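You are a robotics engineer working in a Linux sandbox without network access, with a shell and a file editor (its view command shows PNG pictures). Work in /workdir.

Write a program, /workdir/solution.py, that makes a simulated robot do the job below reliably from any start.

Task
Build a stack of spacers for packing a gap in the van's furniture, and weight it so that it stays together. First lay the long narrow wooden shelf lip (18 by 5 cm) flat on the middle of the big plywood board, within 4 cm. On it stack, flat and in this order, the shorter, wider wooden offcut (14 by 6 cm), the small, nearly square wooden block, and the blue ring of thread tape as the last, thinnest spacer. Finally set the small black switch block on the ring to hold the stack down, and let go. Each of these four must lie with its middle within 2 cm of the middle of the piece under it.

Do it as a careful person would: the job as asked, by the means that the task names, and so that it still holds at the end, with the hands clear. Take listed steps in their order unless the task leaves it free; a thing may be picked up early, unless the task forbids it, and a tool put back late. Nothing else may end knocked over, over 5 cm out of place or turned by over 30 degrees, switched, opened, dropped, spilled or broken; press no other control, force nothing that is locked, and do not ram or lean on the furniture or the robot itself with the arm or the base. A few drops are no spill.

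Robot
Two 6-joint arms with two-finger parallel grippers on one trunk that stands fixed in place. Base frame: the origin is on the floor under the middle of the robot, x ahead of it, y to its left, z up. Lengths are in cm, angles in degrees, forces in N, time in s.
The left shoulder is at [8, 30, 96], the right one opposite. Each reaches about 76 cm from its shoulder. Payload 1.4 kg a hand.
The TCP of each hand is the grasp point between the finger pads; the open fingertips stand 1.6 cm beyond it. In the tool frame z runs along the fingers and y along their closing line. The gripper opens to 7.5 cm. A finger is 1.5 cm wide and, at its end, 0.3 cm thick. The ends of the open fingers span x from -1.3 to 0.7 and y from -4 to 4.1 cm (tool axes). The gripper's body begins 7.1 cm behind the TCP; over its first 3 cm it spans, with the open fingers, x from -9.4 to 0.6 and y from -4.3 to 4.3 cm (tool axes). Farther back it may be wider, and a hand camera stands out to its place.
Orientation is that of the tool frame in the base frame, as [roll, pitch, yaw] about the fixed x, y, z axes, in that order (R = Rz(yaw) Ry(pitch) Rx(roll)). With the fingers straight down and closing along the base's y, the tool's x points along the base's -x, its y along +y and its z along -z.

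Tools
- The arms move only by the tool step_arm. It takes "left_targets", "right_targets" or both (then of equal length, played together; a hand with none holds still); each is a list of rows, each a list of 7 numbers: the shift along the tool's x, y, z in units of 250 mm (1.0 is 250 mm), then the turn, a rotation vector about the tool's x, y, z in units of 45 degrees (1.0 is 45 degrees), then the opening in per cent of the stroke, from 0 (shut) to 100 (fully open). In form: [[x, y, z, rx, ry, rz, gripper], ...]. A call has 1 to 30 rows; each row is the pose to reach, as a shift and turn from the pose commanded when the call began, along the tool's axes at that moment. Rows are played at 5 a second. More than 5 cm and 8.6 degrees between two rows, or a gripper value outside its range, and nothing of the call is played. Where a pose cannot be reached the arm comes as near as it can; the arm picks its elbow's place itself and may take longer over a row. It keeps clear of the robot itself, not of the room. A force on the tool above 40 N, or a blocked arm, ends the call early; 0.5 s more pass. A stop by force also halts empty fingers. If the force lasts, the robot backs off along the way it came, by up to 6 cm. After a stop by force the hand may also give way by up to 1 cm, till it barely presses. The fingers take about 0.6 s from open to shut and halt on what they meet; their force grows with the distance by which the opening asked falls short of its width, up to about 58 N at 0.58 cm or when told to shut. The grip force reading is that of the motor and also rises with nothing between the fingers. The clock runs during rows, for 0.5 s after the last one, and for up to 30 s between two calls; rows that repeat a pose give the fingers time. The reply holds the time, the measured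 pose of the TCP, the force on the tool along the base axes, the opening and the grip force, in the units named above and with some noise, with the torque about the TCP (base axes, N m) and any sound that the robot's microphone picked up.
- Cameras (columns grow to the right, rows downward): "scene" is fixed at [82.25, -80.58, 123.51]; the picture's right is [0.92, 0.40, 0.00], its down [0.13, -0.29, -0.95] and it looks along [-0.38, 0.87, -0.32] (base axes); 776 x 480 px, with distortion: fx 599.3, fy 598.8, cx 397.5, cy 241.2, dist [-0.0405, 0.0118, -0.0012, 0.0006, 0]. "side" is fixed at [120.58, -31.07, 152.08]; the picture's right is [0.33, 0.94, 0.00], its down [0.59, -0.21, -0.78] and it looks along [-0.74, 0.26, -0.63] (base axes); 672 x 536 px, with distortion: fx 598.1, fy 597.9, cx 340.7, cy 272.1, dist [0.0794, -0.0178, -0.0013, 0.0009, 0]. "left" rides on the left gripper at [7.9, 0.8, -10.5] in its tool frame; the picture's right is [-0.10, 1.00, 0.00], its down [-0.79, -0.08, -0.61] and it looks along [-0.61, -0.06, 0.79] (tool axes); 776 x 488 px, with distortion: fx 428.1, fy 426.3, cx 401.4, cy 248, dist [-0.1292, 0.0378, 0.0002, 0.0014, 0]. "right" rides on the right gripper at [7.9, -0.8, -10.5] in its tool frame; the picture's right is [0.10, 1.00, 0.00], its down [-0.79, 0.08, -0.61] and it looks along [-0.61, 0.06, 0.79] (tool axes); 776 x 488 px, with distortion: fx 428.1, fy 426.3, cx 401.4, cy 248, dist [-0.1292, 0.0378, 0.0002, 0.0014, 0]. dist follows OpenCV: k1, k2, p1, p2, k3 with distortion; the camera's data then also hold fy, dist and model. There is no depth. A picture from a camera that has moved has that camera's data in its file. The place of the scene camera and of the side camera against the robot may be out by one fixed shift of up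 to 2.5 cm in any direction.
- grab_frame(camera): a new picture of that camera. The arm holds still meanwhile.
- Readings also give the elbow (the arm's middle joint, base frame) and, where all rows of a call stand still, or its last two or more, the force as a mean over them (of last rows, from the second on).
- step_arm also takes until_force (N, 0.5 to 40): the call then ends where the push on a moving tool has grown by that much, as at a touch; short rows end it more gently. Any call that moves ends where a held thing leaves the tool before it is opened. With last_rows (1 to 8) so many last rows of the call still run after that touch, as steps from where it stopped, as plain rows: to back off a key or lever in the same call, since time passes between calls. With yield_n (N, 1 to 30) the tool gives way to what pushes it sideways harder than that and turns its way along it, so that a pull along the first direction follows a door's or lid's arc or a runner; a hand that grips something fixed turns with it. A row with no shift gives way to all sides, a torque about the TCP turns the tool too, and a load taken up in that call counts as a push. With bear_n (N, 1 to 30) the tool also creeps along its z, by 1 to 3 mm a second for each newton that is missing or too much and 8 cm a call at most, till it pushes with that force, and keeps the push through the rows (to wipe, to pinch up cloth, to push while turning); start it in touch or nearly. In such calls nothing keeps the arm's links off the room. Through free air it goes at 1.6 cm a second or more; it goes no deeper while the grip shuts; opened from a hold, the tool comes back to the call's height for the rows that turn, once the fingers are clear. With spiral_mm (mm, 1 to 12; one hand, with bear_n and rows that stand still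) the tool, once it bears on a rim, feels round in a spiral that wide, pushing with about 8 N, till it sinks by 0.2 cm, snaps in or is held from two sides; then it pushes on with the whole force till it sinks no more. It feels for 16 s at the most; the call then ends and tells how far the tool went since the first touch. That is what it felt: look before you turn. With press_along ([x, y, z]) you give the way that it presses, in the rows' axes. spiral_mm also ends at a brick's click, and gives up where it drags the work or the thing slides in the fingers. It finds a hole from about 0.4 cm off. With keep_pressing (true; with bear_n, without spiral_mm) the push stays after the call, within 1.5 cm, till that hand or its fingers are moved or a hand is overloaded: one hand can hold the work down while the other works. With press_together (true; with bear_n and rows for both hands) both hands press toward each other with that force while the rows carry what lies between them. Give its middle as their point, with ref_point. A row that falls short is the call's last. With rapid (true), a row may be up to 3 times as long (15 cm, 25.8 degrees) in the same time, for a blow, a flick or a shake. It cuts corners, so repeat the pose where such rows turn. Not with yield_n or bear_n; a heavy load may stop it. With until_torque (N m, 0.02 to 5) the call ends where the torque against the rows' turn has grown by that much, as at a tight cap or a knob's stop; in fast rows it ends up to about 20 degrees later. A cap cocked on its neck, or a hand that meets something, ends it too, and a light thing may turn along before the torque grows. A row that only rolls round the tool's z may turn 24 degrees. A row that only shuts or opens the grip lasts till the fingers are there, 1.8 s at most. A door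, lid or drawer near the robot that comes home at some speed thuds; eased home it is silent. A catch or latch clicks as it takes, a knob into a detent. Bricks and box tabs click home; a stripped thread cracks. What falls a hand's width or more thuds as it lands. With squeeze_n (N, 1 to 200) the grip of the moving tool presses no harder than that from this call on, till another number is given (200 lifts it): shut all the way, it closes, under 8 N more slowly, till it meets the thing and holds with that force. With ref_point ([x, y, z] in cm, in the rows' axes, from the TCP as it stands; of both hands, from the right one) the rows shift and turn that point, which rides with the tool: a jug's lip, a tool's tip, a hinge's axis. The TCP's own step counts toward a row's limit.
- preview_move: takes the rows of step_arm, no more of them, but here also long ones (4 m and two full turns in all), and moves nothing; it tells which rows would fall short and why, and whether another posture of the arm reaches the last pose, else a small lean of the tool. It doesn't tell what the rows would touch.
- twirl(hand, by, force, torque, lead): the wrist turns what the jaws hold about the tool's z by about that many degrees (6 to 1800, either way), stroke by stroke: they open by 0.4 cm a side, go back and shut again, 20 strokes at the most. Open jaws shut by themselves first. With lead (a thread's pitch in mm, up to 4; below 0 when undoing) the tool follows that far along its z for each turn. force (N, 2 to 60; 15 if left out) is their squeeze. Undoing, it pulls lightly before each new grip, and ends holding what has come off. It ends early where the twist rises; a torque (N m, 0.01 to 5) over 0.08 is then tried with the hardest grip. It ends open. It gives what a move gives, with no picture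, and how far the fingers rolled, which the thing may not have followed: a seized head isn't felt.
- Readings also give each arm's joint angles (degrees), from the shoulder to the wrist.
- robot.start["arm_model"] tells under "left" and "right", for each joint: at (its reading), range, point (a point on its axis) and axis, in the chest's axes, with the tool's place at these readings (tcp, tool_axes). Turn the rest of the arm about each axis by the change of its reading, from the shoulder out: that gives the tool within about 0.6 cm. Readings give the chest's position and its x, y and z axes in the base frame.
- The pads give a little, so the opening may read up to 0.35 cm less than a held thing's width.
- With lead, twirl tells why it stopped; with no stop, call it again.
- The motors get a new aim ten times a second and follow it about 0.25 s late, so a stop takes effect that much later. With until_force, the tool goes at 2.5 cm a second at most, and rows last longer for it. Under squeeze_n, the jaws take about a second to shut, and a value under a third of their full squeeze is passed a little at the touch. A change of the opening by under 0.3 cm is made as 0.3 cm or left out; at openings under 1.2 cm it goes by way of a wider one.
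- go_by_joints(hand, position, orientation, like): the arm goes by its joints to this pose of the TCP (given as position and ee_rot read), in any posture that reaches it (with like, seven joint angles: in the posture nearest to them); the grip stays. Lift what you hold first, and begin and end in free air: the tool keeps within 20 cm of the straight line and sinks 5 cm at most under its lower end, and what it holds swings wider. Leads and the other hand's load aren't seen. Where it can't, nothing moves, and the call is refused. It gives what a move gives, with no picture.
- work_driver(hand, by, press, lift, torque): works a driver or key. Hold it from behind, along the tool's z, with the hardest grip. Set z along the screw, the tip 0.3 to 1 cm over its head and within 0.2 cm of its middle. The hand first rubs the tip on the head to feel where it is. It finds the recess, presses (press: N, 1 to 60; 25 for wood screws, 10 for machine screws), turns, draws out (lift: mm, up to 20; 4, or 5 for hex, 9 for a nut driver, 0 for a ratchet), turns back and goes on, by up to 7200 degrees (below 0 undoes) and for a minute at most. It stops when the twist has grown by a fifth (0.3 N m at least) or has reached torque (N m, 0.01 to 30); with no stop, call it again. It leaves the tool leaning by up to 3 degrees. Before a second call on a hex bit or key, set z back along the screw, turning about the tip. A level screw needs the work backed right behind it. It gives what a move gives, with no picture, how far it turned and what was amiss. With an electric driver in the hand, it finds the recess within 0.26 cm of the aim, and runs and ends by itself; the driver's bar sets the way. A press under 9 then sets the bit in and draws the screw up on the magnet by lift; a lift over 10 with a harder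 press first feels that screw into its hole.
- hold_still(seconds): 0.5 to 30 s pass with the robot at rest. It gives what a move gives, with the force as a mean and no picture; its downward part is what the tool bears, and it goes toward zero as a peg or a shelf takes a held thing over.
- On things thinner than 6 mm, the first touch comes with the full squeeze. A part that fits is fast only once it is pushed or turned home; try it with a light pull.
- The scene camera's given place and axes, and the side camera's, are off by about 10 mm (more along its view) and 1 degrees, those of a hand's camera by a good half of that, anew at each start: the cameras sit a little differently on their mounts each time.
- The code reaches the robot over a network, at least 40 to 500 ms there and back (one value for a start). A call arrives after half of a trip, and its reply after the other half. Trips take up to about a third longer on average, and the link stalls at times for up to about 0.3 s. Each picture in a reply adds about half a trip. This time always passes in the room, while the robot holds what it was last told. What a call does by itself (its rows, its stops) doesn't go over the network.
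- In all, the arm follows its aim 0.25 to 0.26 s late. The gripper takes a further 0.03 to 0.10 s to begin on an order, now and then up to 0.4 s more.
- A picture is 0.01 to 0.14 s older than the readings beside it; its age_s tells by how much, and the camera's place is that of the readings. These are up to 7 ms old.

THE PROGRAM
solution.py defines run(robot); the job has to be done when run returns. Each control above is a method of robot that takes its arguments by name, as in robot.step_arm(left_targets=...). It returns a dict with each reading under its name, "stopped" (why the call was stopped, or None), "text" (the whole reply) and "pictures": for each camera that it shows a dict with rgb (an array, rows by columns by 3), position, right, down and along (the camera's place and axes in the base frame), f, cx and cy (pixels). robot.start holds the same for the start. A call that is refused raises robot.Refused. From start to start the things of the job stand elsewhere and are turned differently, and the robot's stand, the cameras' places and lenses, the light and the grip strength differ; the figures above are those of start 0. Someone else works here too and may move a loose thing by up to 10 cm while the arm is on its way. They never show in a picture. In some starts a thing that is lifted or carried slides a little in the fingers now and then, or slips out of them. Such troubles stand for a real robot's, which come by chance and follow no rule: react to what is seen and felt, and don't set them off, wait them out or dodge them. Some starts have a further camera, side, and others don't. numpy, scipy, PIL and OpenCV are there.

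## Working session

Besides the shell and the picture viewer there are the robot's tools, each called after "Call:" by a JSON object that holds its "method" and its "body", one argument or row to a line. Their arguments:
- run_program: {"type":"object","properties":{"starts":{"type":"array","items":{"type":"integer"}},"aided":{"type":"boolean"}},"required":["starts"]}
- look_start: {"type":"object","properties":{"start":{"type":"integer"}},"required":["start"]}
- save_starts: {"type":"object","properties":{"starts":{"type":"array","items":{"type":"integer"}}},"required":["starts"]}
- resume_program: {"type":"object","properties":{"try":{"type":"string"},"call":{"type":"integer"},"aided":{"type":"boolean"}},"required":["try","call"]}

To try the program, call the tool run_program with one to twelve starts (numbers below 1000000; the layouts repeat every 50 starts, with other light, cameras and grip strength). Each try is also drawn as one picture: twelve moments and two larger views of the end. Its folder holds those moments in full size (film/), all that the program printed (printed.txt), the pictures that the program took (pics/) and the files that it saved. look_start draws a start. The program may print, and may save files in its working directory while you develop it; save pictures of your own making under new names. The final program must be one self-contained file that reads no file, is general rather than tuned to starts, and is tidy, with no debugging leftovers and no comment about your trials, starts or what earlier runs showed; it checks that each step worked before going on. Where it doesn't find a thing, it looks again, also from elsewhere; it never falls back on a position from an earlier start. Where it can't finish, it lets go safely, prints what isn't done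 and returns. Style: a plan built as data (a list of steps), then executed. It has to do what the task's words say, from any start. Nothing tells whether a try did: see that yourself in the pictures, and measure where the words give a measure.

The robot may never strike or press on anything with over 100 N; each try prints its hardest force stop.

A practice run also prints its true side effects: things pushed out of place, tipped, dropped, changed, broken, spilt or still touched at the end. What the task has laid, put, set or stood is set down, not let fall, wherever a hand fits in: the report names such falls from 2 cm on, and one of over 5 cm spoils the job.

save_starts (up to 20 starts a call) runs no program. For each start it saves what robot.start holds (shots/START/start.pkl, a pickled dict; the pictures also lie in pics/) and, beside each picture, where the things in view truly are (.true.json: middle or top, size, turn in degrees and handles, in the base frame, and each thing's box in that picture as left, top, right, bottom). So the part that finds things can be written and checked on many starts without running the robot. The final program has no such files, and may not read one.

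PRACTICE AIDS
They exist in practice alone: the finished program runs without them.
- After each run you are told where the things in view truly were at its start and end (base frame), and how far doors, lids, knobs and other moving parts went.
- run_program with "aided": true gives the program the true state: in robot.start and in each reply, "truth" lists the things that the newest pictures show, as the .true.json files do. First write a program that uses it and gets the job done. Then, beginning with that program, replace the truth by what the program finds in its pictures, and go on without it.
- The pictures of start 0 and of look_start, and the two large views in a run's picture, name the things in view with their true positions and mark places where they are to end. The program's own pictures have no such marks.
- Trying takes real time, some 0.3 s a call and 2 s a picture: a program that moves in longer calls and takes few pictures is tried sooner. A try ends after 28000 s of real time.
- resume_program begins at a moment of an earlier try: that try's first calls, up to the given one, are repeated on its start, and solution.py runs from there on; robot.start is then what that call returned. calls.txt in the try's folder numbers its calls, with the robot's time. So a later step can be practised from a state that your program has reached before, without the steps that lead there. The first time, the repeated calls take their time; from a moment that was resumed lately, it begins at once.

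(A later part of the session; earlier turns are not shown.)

```bash
cd /workdir; cat src/a_geometry.py src/b_shapes.py
```

```text
"""Stacks four spacers on the plywood board and weights them with the switch block.

The hand cameras fit edge models of the things and of the fingers. One filter keeps the
things' poses together with each arm's own errors, so the fingers are steered by where
they really are. Lengths are in cm; angles are in degrees unless they are rotation vectors.
"""
from contextlib import contextmanager
from dataclasses import dataclass
from itertools import product

import cv2
import numpy as np

HANDS = ("left", "right")
SIDE = {"left": 1, "right": -1}
OTHER = {"left": "right", "right": "left"}
BENCH_Z = 90.0
UP = np.array([0.0, 0.0, 1.0])


# ---------------------------------------------------------------- geometry

def turn(vector):
    return cv2.Rodrigues(np.asarray(vector, float))[0]


def turn_vector(rotation):
    skew = (rotation - rotation.T)[[2, 0, 1], [1, 2, 0]] / 2
    sine, cosine = np.linalg.norm(skew), (np.trace(rotation) - 1) / 2
    if cosine < -0.9:
        return cv2.Rodrigues(np.ascontiguousarray(rotation))[0].ravel()
    return skew * (np.arctan2(sine, cosine) / sine if sine > 1e-12 else 1.0)


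def frame(position=(0, 0, 0), rotation=None):
    pose = np.eye(4)
    pose[:3, 3] = position
    if rotation is not None:
        left, _, right = np.linalg.svd(rotation)
        pose[:3, :3] = left @ right
    return pose


def nudge(six):
    """The frame of a shift and a rotation vector."""
    pose = np.eye(4)
    pose[:3, 3], pose[:3, :3] = six[:3], turn(six[3:])
    return pose


def inverse(pose):
    back = np.eye(4)
    back[:3, :3] = pose[:3, :3].T
    back[:3, 3] = -back[:3, :3] @ pose[:3, 3]
    return back


def apply(pose, points):
    return np.asarray(points) @ pose[:3, :3].T + pose[:3, 3]


def shifted(pose, by):
    return frame(by) @ pose


def flat(x, y, z, yaw):
    return nudge([x, y, z, 0, 0, np.radians(yaw)])


def yaw_of(pose):
    return bearing(pose[:, 0])


def lean_of(pose):
    return np.degrees(np.arccos(np.clip(pose[2, 2], -1, 1)))


def wrap(angle, period=360):
    return (angle + period / 2) % period - period / 2


def ahead(heading):
    return np.array([np.cos(np.radians(heading)), np.sin(np.radians(heading)), 0.0])


def bearing(vector):
    return np.degrees(np.arctan2(vector[1], vector[0]))


def tool_frame(position, heading, tilt):
    """Jaws level, fingers tilted from straight down toward the heading, camera behind them."""
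    sine, cosine = np.sin(np.radians(tilt)), np.cos(np.radians(tilt))
    x, z = -cosine * ahead(heading) - sine * UP, sine * ahead(heading) - cosine * UP
    return frame(position, np.column_stack([x, np.cross(z, x), z]))


def apart(a, b):
    """The distance and the angle between two poses."""
    angle = np.linalg.norm(turn_vector(a[:3, :3].T @ b[:3, :3]))
    return np.linalg.norm(a[:3, 3] - b[:3, 3]), np.degrees(angle)


def between(a, b, share):
    pose = a @ nudge(np.r_[0, 0, 0, share * turn_vector(a[:3, :3].T @ b[:3, :3])])
    pose[:3, 3] = a[:3, 3] + share * (b[:3, 3] - a[:3, 3])
    return pose


def read_pose(reply, hand):
    roll, pitch, yaw = np.radians(reply[hand + "_ee_rot"])
    return frame(reply[hand + "_position"], turn([0, 0, yaw]) @ turn([0, pitch, 0]) @ turn([roll, 0, 0]))


class Kinematics:
    """An arm's six joints, from the model that the robot gives."""

    def __init__(self, start, hand):
        model, chest = start["arm_model"][hand], np.array(start["chest position"])
        self.used = np.linalg.norm(model["axis"], axis=1) > 0.5
        self.at, self.range, self.points, axes = (
            np.array(model[key], float)[self.used] for key in ("at", "range", "point", "axis"))
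        self.points += chest
        self.axes = axes / np.linalg.norm(axes, axis=1)[:, None]
        self.tool = frame(chest + model["tcp"], np.array(model["tool_axes"]).T)

    def chain(self, joints):
        """The tool's pose, a point on each joint's axis, and the axes."""
        pose, points, axes = np.eye(4), np.empty((6, 3)), np.empty((6, 3))
        for i, angle in enumerate(np.radians(joints - self.at)):
            points[i], axes[i] = apply(pose, self.points[i]), pose[:3, :3] @ self.axes[i]
            link = np.eye(4)
            link[:3, :3] = turn(self.axes[i] * angle)
            link[:3, 3] = self.points[i] - link[:3, :3] @ self.points[i]
            pose = pose @ link
        return pose @ self.tool, points, axes

    def forward(self, joints):
        return self.chain(joints)[0]

    def solve(self, goal, seed, margin=1.0):
        """The joints that reach the goal, or None."""
        joints, last = np.array(seed, float), np.inf
        for count in range(40):
            pose, points, axes = self.chain(joints)
            error = np.r_[goal[:3, 3] - pose[:3, 3], 20 * turn_vector(goal[:3, :3] @ pose[:3, :3].T)]
            size = np.linalg.norm(error)
            if size < 0.005:
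                return joints
            if count > 8 and size > 0.97 * last:
                break
            slope = np.vstack([np.cross(axes, pose[:3, 3] - points).T, 20 * axes.T])
            step = np.degrees(np.linalg.solve(slope.T @ slope + min(size, 2) * np.eye(6), slope.T @ error))
            step *= min(1, 30 / abs(step).max())
            joints = np.clip(joints + step, self.range[:, 0] + margin, self.range[:, 1] - margin)
            last = size
        return None

    def sample(self, path, cm, degrees=None):
        """A path of joint readings, cut into steps of the tool no longer than these."""
        samples = [path[0]]
        for a, b in zip(path, path[1:]):
            distance, angle = apart(self.forward(a), self.forward(b))
            if distance > cm or angle > (degrees or 2.2 * cm):
                count = int(max(distance / cm, angle / (degrees or 2.2 * cm))) + 1
                samples += self.sample(list(np.linspace(a, b, count + 1)), cm, degrees)[1:]
            else:
                samples.append(b)
        return samples

    def loads(self, joints):
        """About how hard the arm's own weight turns each joint, in units of 3 N m."""
        pose, points, axes = self.chain(joints)
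        masses = [(2, 0.9, points[2]), (3, 0.7, points[3]), (4, 0.4, points[4]),
                  (6, 1.0, apply(pose, [-4, 0, -11]))]
        return np.array([sum(mass * np.cross(place - points[i], -UP) @ axes[i]
                             for last, mass, place in masses if i < last) for i in range(6)]) / 30


# ---------------------------------------------------------------- shapes

def rectangle(length, width, rounding=0.0):
    signs = np.array([[1, 1], [-1, 1], [-1, -1], [1, -1]])
    return np.array([sign * ([length / 2 - rounding, width / 2 - rounding]) + rounding * ahead(90 * i + angle)[:2]
                     for i, sign in enumerate(signs) for angle in ((0, 45, 90) if rounding else (0,))])


def circle(diameter, corners):
    angles = np.arange(corners) * 2 * np.pi / corners
    return np.c_[np.cos(angles), np.sin(angles)] * diameter / 2 * (1 + np.pi ** 2 / (3 * corners ** 2))


def centroid(outline):
    moments = cv2.moments(outline.astype(np.float32))
    return np.array([moments["m10"], moments["m01"]]) / moments["m00"]


def dotted(line, step):
    """Points along a line of corners, no more than step apart."""
    line = np.array(line, float)
    return np.vstack([np.linspace(a, b, int(np.linalg.norm(b - a) / step) + 1, endpoint=False)
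                      for a, b in zip(line, line[1:])] + [line[-1]])


# Which way the log colour changes from outside an edge to inside it.
TONES = {"wood": (1, -1.55, 0.55), "blue": (-1, 0, 1), "black": (-1, -1, -1), "steel": (-1, 0, 1),
         "lit": (1, 1, 1), "shaded": (0, -1, -1), "any": (0, 0, 0)}


class Prism:
    """An upright prism over a convex outline, in its thing's own axes."""

    def __init__(self, outline, low, high, tone):
        self.outline, self.low, self.high, self.tone = np.array(outline, float), low, high, tone
        along = np.roll(self.outline, -1, axis=0) - self.outline
        outward = np.c_[along[:, 1], -along[:, 0], np.zeros(len(along))]
        outward /= np.linalg.norm(outward, axis=1)[:, None]
        self.normals = np.vstack([outward, UP, -UP])
        self.offsets = np.r_[(outward[:, :2] * self.outline).sum(axis=1), high, -low]

    def corners(self):
        return np.array([[x, y, z] for z in (self.low, self.high) for x, y in self.outline])

    def distance(self, points):
        """Roughly how far the points lie outside; below zero inside."""
        beyond = points @ self.normals.T - self.offsets
        side, level = beyond[..., :-2].max(axis=-1), beyond[..., -2:].max(axis=-1)
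        return np.hypot(np.maximum(side, 0), np.maximum(level, 0)) + np.minimum(np.maximum(side, level), 0)

    def hides(self, points, eye, rim):
        room = self.offsets + rim - points @ self.normals.T
        rate = (eye - points) @ self.normals.T
        share = room / np.where(abs(rate) < 1e-9, 1e-9, rate)
        return np.where(rate < 0, share, 0).max(axis=1).clip(0) < np.where(rate >= 0, share, 1).min(axis=1)

    def edges(self, eye):
        """The edges in sight, each as its two ends, a way into its face, and its tone."""
        facing = self.normals @ eye > self.offsets
        sides, top, bottom = facing[:-2], facing[-2], facing[-1]
        wall = "shaded" if self.tone == "wood" else self.tone
        crease = {"wood": "lit", "blue": "any"}.get(self.tone)
        found = []
        for i, a in enumerate(self.outline):
            b = self.outline[(i + 1) % len(sides)]
            for z, cap, down, tone in ((self.high, top, -UP, self.tone), (self.low, bottom, UP, wall)):
                if cap and sides[i]:
                    found.append((np.r_[a, z], np.r_[b, z], -self.normals[i], crease))
                elif cap:
                    found.append((np.r_[a, z], np.r_[b, z], -self.normals[i], tone))
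                elif sides[i]:
                    found.append((np.r_[a, z], np.r_[b, z], down, wall))
            if sides[i] != sides[i - 1]:
                inward = (b if sides[i] else self.outline[i - 1]) - a
                found.append((np.r_[a, self.low], np.r_[a, self.high], np.r_[inward, 0], wall))
        return [edge for edge in found if edge[3]]


@dataclass
class Shape:
    title: str
    body: Prism
    period: float = 180          # the turn after which it looks the same; 0 if round
    fittings: tuple = ()
    pins: float = 0              # how far thin parts stand out of its top
    squeeze: float = 58

    @property
    def parts(self):
        return [self.body, *self.fittings]

    @property
    def top(self):
        return max(part.high for part in self.parts)

    @property
    def bulk(self):
        return Prism(self.body.outline, 0, self.top + self.pins, self.body.tone)

    @property
    def rim(self):
        """Points round its underside."""
        return dotted([[x, y, 0] for x, y in [*self.body.outline, self.body.outline[0]]], 1.0)

    def span(self, direction):
        return float(np.ptp(self.body.outline @ direction[:2]))


SHAPES = {
    "board": Shape("plywood board",
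                   Prism([[-4.65, -13.2], [9.27, -10.05], [1.56, 16.7], [-4.95, 13.78]], 0, 1.77, "wood"), 360),
    "lip": Shape("shelf lip", Prism(rectangle(18, 4.97), 0, 1.87, "wood")),
    "offcut": Shape("offcut", Prism(rectangle(14, 5.97), 0, 1.87, "wood")),
    "block": Shape("small block", Prism(rectangle(6.98, 5.97), 0, 1.85, "wood"),
                   fittings=(Prism(circle(2.36, 16), 2.73, 2.84, "steel"),), squeeze=35),
    "ring": Shape("tape ring", Prism(circle(5.39, 32), 0, 1.49, "blue"), 0, squeeze=15),
    "switch": Shape("switch block", Prism(rectangle(5.46, 3.98, 0.33), 0.03, 2.9, "black"), pins=1.1, squeeze=25),
}

# One open finger in the tool's axes, y counted from its pad: the two outlines that the
# hand's camera sees, and the rest of its bulk.
FINGER_BACK = np.array([[0.57, 0, 1.39], [-0.68, 0, 1.3], [-2.93, 0, -1.71]])
FINGER_FRONT = np.array([[0.53, 0.32, 1.39], [0.97, 0.51, -1.85], [1.28, 1.13, -4.21]])
FINGER_ROOT = np.array([[0.6, 2.5, -5.2], [0.6, 2.5, -7.0], [0.6, 0, -7.0], [-7.0, 0, -6.8]])
FINGER_BULK = np.vstack([dotted(line, 0.6) for line in (
    [[0.5, 0, 1.6], [0.97, 0, -1.85], [1.28, 0, -4.2], [0.6, 0, -7]],
    [[0.5, 0.32, 1.6], *FINGER_FRONT[1:], *FINGER_ROOT[:2]],
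    [[-0.7, 0, 1.5], FINGER_BACK[2], FINGER_ROOT[3]],
    [[-0.7, 0.32, 1.5], [-2.9, 0.6, -1.7], [-5, 2.5, -7]])])
# Balls round the gripper's body, its camera and the wrist: x, y, z and radius.
HAND_BULK = np.array([[x, y, -8.5, 2.0] for x in (-7.9, -5.5, -3, -0.8) for y in (-4.5, -1.5, 1.5, 4.5)]
                     + [[8.57, 0.8, -11.37, 2.45], [5.5, 0.4, -11.5, 2.3], [0, 0, -12.5, 3.8],
                        [0, 0, -16.6, 4.8], [0, 0, -22, 4.8]])
FULL_OPENING = 7.5


def finger_points(points, opening, side):
    return (points + [0, opening / 2, 0]) * [1, side, 1]
```

```bash
cd /workdir; cat src/i_work.py
```

```text
# ---------------------------------------------------------------- the work

# Joint readings from which a hand's camera sees the bench from above.
LOOKOUTS = ([55, 7, 58, 84, 130, -112], [5, -5, 67, 83, 106, -112], [22, 21, 39, 83, 63, 107],
            [-16, -5, 78, 70, 55, 97], [34, 20, 45, 72, 100, -108])
SHOULDER, WRIST = [1], [3, 4]      # the joints that make the last, fine moves
CUBE = np.array(list(product((-0.8, 0.8), repeat=3)))


def home(hand):
    return tool_frame([37, 36 * SIDE[hand], 105], 0, 15)


class Eyes:
    """Keeps the world up to date by the hands' cameras."""

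    def __init__(self, robot, world):
        self.robot, self.world = robot, world
        self.seated, self.edges = set(), []
        self.doubted = set()      # things that a picture did not show where they were last seen

    def knows(self, *names):
        return all(name in self.world.anchor and name not in self.doubted for name in names)

    def need(self, *names):
        for name in names:
            if not self.knows(name):
                raise Trouble(f"the {SHAPES[name].title} is no longer where it was")

    def _picture(self, hand):
        """A new picture, with the robot's own parts left out."""
        world, other = self.world, OTHER[hand]
        picture = Picture(self.robot.grab_frame(camera=hand)["pictures"][hand])
        if hand not in self.seated and world.opening[hand] > FULL_OPENING - 0.2:
            saved = world.save()
            if world.observe(picture, hand, ["fingers"], trust=0.2)["fingers"].share > 0.9:
                self.seated.add(hand)
            else:
                world.restore(saved)
        picture.hide_fingers(world.seat(hand), world.opening[hand], 6 if hand in self.seated else 12)
        to_camera = inverse(world.camera(hand))
        for side, blade in product((1, -1), (FINGER_BULK[:, 2] > -2, FINGER_BULK[:, 2] < -1.5)):
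            points = finger_points(FINGER_BULK[blade], world.opening[other], side)
            picture.hide(apply(to_camera @ world.tool(other), points))
        for *middle, radius in world.bulk(other)[1:]:
            picture.hide(apply(to_camera, middle) + radius * CUBE)
        return picture

    def look(self, hand, watch=(), seek=False):
        """Fits the world to a new picture. The watched things may have moved; lost ones are sought if asked."""
        world, picture = self.world, self._picture(hand)
        load, other_load = world.held_by(hand), world.held_by(OTHER[hand])
        if load:
            world.loosen(load, CREPT)
            self._refit(picture, hand, load, [SLID])
        lying = sorted((name for name in world.anchor if not world.holder[name]), key=lambda name: -world.pose(name)[2, 3])
        saved, firm = world.save(), [name for name in lying if name not in watch and self.knows(name)]
        poor = [name for name, fit in world.observe(picture, hand, firm).items() if fit.due > 6 and fit.share < 0.6]
        if poor:
            world.restore(saved)
            world.observe(picture, hand, [name for name in firm if name not in poor])
        for name in lying:
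            if name not in firm or name in poor:
                self._check(picture, hand, name, strictly=name in watch or seek)
                if seek and name in self.doubted:
                    self._seek(picture, hand, name)
        if other_load in watch:
            self._refit(picture, hand, other_load, [CREPT * 4])
        if seek:
            self.edges += filter(None, [bench_edge(picture, world.camera(hand))])
            world.bench_edge = np.median(self.edges) if self.edges else world.bench_edge
            for name in SHAPES:
                if name not in world.anchor:
                    self._seek(picture, hand, name)
        note("look", self, hand, picture)

    def _check(self, picture, hand, name, strictly):
        """Follows a thing that lies about where it lay, or else comes to doubt it."""
        world, saved = self.world, self.world.save()
        may_tip = world.pose(name)[2, 3] > BENCH_Z + 0.2 and (SHAPES[name].body.tone != "wood" or name in self.doubted)
        fit = self._refit(picture, hand, name, [NUDGED, TIPPED] if may_tip else [NUDGED])
        if fit.convinces(name):
            self.doubted.discard(name)
        elif name in self.doubted or fit.share < (0.55 if strictly else 0.8):
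            world.restore(saved)
            if strictly and fit.due > 6 and world.uppermost(name) == name:
                self.doubted.add(name)

    def _refit(self, picture, hand, name, doubts):
        """Fits a thing as it was known, and as if it had moved. Keeps the best of these, and gives its fit."""
        world, saved, trials = self.world, self.world.save(), []
        for doubt in [None, *doubts]:
            if doubt is not None:
                world.loosen(name, doubt)
            fit = world.observe(picture, hand, [name])[name]
            note("refit", self, name, doubt, fit)
            due = max(fit.due, trials[0][1].due) if trials else fit.due
            missed = (fit.due + due) / 2 - fit.met + bool(trials) * (1 + 0.05 * due)
            trials.append((missed, fit, world.save()))
            world.restore(saved)
            if trials[0][1].due < 6 or missed < 1 + 0.05 * due:
                break
        _, fit, state = min(trials, key=lambda trial: trial[0])
        if fit.share > 0.55:
            world.restore(state)
        return fit

    def _seek(self, picture, hand, name):
        """Looks for a thing on the bench and on the other things."""
        world, saved = self.world, self.world.save()
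        world.forget(name)
        levels = [None, *(other for other in world.anchor if self.knows(other) and not world.holder[other])]
        if any(find(world, hand, picture, name, under, self.doubted) for under in levels):
            self.doubted.discard(name)
        else:
            world.restore(saved)


class Worker:
    """Takes, lays and draws things in, and checks each of these as it goes."""

    def __init__(self, robot):
        self.world = World(robot.start)
        self.eyes = Eyes(robot, self.world)
        self.arms = {hand: Arm(robot, self.world, hand) for hand in HANDS}
        self.width = {}
        self.tried = {name: [] for name in SHAPES}

    # ---- moving

    def start(self):
        """Brings both hands up from in front of the bench, and looks round."""
        for hand, arm in self.arms.items():
            arm.glide(shifted(self.world.tool(hand), 9 * UP), 3)
            arm.follow([arm.reach(home(hand))], 4)
            self.eyes.look(hand)
        self.survey([], least=2)

    def survey(self, names, least=0):
        """Looks from above, from one place after another, till these things are known."""
        lookouts = [(np.array(joints, float), hand) for joints, hand in product(LOOKOUTS, HANDS)]
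        for count, (joints, hand) in enumerate(lookouts):
            if count >= least and self.eyes.knows(*names):
                return
            if not self.world.held_by(hand):
                self.park(OTHER[hand])
                if Room(self.world, hand).of_arms(joints) > 4:
                    self.go(hand, joints)
                    self.eyes.look(hand, seek=True)
        if not self.eyes.knows(*names):
            raise Trouble("I can't find the " + " or the ".join(SHAPES[name].title for name in names if not self.eyes.knows(name)))

    def park(self, hand):
        """Takes an empty hand out of the way."""
        if not self.world.held_by(hand) and apart(self.world.tool(hand), home(hand))[0] > 5:
            self.go(hand, Room(self.world, hand).posture(home(hand)))

    def go(self, hand, joints, lift=0.0):
        if joints is None:
            raise Trouble(f"the {hand} arm can't reach there")
        for waypoint in Room(self.world, hand).route(joints, lift):
            self.arms[hand].follow([waypoint], 2.0 if self.world.held_by(hand) else 3.5)
            self.check_hold(hand)

    def back_off(self, hand):
        self.arms[hand].glide(Room(self.world, hand).way_out())

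    def check_hold(self, hand):
        load = self.world.held_by(hand)
        if load and self.world.opening[hand] < self.width[hand] - 0.8:
            self.world.forget(load)
            raise Trouble(f"the {SHAPES[load].title} has slipped out of the fingers")

    def recover(self):
        """After a trouble: learns what the hands still hold, and takes them clear."""
        for hand, arm in self.arms.items():
            with reported():
                if self.world.held_by(hand):
                    arm.set_jaws(0, SHAPES[self.world.held_by(hand)].squeeze)
                    self.check_hold(hand)
            with reported():
                if Room(self.world, hand).at(self.world.tool(hand)) < TRAVEL_ROOM:
                    self.back_off(hand)
                if not self.world.held_by(hand) and arm.grip < 100:
                    arm.set_jaws(FULL_OPENING)

    def finish(self):
        """Sets down whatever is still held, and takes both hands clear."""
        for hand, arm in self.arms.items():
            load = self.world.held_by(hand)
            with reported():
                if load:
                    self.lay(load, spots_on_bench(self.world, load), aim=1.0)
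            with reported():
                if self.world.held_by(hand):
                    drop = Room(self.world, hand).at(self.world.tool(hand))
                    arm.glide(shifted(self.world.tool(hand), -drop * UP), 0.5)
                    self.release(hand, self.world.pose(load))
        for hand in HANDS:
            with reported():
                self.park(hand)

    # ---- handling

    def take(self, name, grip):
        world, hand, arm, shape = self.world, grip.hand, self.arms[grip.hand], SHAPES[name]
        planned, width = world.pose(name), shape.span(grip.tool[:, 1])

        def tool(back):
            return world.pose(name) @ grip.tool @ frame([0, 0, -back])

        def is_lined_up(back):
            self.eyes.look(hand, watch=[name])
            self.eyes.need(name)
            if np.greater(apart(planned, world.pose(name)), (2, 12)).any():
                raise Trouble(f"the {shape.title} has been moved")
            error = inverse(tool(back)) @ world.tool(hand)
            allowed = np.array([0.25, min(0.3, 0.25 * (FULL_OPENING - width)), 0.25]) + 0.06 * max(back - 2, 0) ** 2
            return (abs(error[:3, 3]) < allowed).all() and apart(error, np.eye(4))[1] < 2.5 + back

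        self.park(OTHER[hand])
        self.go(hand, Room(world, hand).posture(tool(APPROACH), margin=1))
        for back in (APPROACH, 3.2, 0):
            for count in range(6):
                if back < APPROACH or count:
                    arm.settle(tool(back), within=0.12, tries=2 + count // 2)
                if is_lined_up(back):
                    break
            else:
                raise Trouble(f"the fingers don't get round the {shape.title}")
        arm.set_jaws(0, squeeze=10)
        self.width[hand] = arm.set_jaws(0, shape.squeeze)
        note("gripped", self, name, hand, width)
        if not width - 0.5 < self.width[hand] < width + 0.25:
            arm.set_jaws(FULL_OPENING)
            raise Trouble(f"the fingers missed the {shape.title}")
        # The pads have lined the thing up across the jaws; along them it lies as it did.
        miss = inverse(world.tool(hand)) @ tool(0)
        miss = nudge(np.r_[miss[:3, 3], turn_vector(miss[:3, :3])] * [1, 0, 1, 0, 1, 0])
        world.put(name, world.tool(hand) @ miss @ inverse(grip.tool), GRIPPED, holder=hand)
        arm.glide(shifted(world.tool(hand), 1.5 * UP - 0.3 * ahead(bearing(world.tool(hand)[:, 2]))))
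        self.back_off(hand)
        self.check_hold(hand)
        self.eyes.look(hand)

    def lay(self, name, spots, aim):
        """Sets the held piece down on the best of the spots, no more than aim off. Gives whether one is in reach."""
        world, hand = self.world, self.world.holder[name]
        planned = best_goal(world, name, hand, inverse(world.local(name)), spots)[0]
        if planned is None:
            return False
        support = [spot.under for spot in spots[:1] if spot.under]
        first = [world.middle(under) for under in support]

        def goal():
            return shifted(planned, world.middle(support[0]) - first[0]) if support else planned

        def tool(height):
            return shifted(goal(), height * UP) @ inverse(world.local(name))

        def look():
            self.check_hold(hand)
            for camera in cameras:
                self.eyes.look(camera, watch=[*support, name])
            self.eyes.need(*support)
            if apart(goal(), planned)[0] > 2:
                raise Trouble(f"the place for the {SHAPES[name].title} has been moved")
            note("error", self, name, True, world.pose(name)[:3, 3] - goal()[:3, 3])

        self.park(OTHER[hand])
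        self.go(hand, Room(world, hand).posture(tool(HOVER), margin=0.5), lift=2.5)
        cameras = [hand]
        if aim < 0.2:      # one camera alone judges depth too poorly for that
            with reported():
                self.go(OTHER[hand], side_view(world, OTHER[hand], planned[:3, 3]))
                cameras.append(OTHER[hand])
        for height in (HOVER, 0.7):
            for count in range(4):
                if height < HOVER or count:
                    self.arms[hand].settle(tool(height), within=0.15, tries=2)
                look()
                if apart(world.pose(name), shifted(goal(), height * UP))[0] < 0.45 * height \
                        and lean_of(world.pose(name)) < 1 + height:
                    break
        self._ease_down(name, goal, look, aim)
        self.release(hand, flat(*world.pose(name)[:2, 3], goal()[2, 3], yaw_of(world.pose(name))))
        for camera in cameras:
            self.eyes.look(camera, watch=[*support, name])
        return True

    def _ease_down(self, name, goal, look, aim):
        """Centres the held piece by the wrist and lowers it by the shoulder, till a look finds it in place."""
        world, arm, seen = self.world, self.arms[self.world.holder[name]], True
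        for count in range(90):
            pose = world.pose(name)
            off = pose[:3, 3] - goal()[:3, 3]
            centred = np.linalg.norm(off[:2]) < aim * (1 + count / 120)
            level, down = lean_of(pose) < 1.5 + count / 60, off[2] < 0.08 + count / 200
            note("error", self, name, False, off)
            if centred and level and not seen and (down or off[2] > 0.3):
                look()
                seen = True
                continue
            if centred and level and down:
                return
            if not level or np.linalg.norm(off[:2]) > 0.4:
                arm.glide(shifted(goal(), 0.5 * UP) @ inverse(world.local(name)))
            elif centred:
                arm.trim(pose[:3, 3], -(off[2] + 0.05) * UP, SHOULDER, [2])
            elif off[2] < 0.15:
                arm.trim(pose[:3, 3], (0.4 - off[2]) * UP, SHOULDER, [2])
            else:
                arm.trim(pose[:3, 3], -off, WRIST, [0, 1])
            seen = False
            self.check_hold(arm.hand)
        raise Trouble(f"the {SHAPES[name].title} doesn't come to its place")

    def release(self, hand, pose):
        """Lets go of a piece that then lies in about this pose, and takes the hand off it."""
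        name, arm = self.world.held_by(hand), self.arms[hand]
        note("release", self, name, hand)
        self.world.put(name, pose, LAID)
        arm.set_jaws(self.width[hand] + 0.6)
        arm.set_jaws(FULL_OPENING)
        self.back_off(hand)

    def pull(self, name, hand, path):
        world, arm, planned = self.world, self.arms[hand], self.world.pose(name)
        self.park(OTHER[hand])
        self.go(hand, Room(world, hand).posture(shifted(path[0], 3 * UP - 7 * ahead(bearing(path[0][:, 2])))))
        self.eyes.look(hand, watch=[name])
        self.eyes.need(name)
        if np.greater(apart(planned, world.pose(name)), (0.8, 5)).any():
            raise Trouble(f"the {SHAPES[name].title} has been moved")
        arm.set_jaws(0, squeeze=10)
        arm.glide(shifted(path[0], UP), 2)
        arm.settle(path[0], within=0.3)
        arm.settle(path[1], within=0.25)
        world.forget(name)
        arm.follow([arm.reach(tool) for tool in path[2:]], 0.6)
        arm.glide(shifted(path[-1], 3.5 * UP + ahead(bearing(path[-1][:, 2]))))
        arm.set_jaws(FULL_OPENING)


# ---------------------------------------------------------------- the plan

@dataclass
class Step:
    piece: str
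    under: str
    within: float        # how far the task lets its middle lie from that of the thing under it
    aim: float           # how exactly it is set down
    slack: float = 0.0   # how much of the allowance may be used to shorten the reach


PLAN = [
    Step("lip", under="board", within=4, aim=0.3, slack=2.2),
    Step("offcut", under="lip", within=2, aim=0.25, slack=0.6),
    Step("block", under="offcut", within=2, aim=0.25, slack=0.6),
    Step("ring", under="block", within=2, aim=0.06),     # it balances on the block's nut, hardly wider than its hole
    Step("switch", under="ring", within=2, aim=0.1),
]
MOST_ROUNDS, MOST_REPEATS = 45, 4


def is_done(eyes, step):
    world = eyes.world
    if not eyes.knows(step.piece, step.under) or world.holder[step.piece] or world.holder[step.under]:
        return False
    off = world.pose(step.piece)[:3, 3] - world.middle(step.under)
    return np.linalg.norm(off[:2]) < 0.85 * step.within and abs(off[2]) < 0.4 and lean_of(world.pose(step.piece)) < 4


def advance(worker, step):
    """Does the next thing that this step needs."""
    world = worker.world
    load = next(filter(None, map(world.held_by, HANDS)), None)
    if not worker.eyes.knows(step.piece, step.under):
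        return worker.survey([step.piece, step.under])
    spots = spots_on(world, step.under, step.slack)
    in_the_way = [name for name in map(world.uppermost, (step.piece, step.under)) if name not in (step.piece, step.under)]
    if load:
        if not (load == step.piece and not in_the_way and worker.lay(load, spots, step.aim)) \
                and not worker.lay(load, spots_on_bench(world, load), 1.0):
            raise Trouble(f"there is no place for the {SHAPES[load].title}")
        return None
    name = in_the_way[0] if in_the_way else step.piece
    if not worker.eyes.knows(name):
        return worker.survey([name])
    grip = best_grip(world, name, spots, worker.tried[name])[0] if name == step.piece else None
    if not grip and world.pose(name)[2, 3] < BENCH_Z + 0.3:
        pull = best_pull(world, name, spots)
        if pull:
            return worker.pull(name, *pull)
    grip = grip or best_grip(world, name, spots_on_bench(world, name), worker.tried[name])[0]
    if not grip:
        raise Trouble(f"the {SHAPES[name].title} is out of reach")
    worker.tried[name].append(grip)
    note("grip", worker, name, grip)
    return worker.take(name, grip)


def run(robot):
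    worker, troubles = Worker(robot), []
    with reported():
        worker.start()
    for _ in range(MOST_ROUNDS):
        step = next((step for step in PLAN if not is_done(worker.eyes, step)), None)
        if step is None or troubles and troubles.count(troubles[-1]) >= MOST_REPEATS:
            break
        try:
            advance(worker, step)
        except Trouble as trouble:
            print("Trouble:", trouble)
            troubles.append(str(trouble))
            worker.recover()
    worker.finish()
    for step in PLAN:
        if not is_done(worker.eyes, step):
            print(f"Not done: the {SHAPES[step.piece].title} on the {SHAPES[step.under].title}")


def note(*args):
    pass
```

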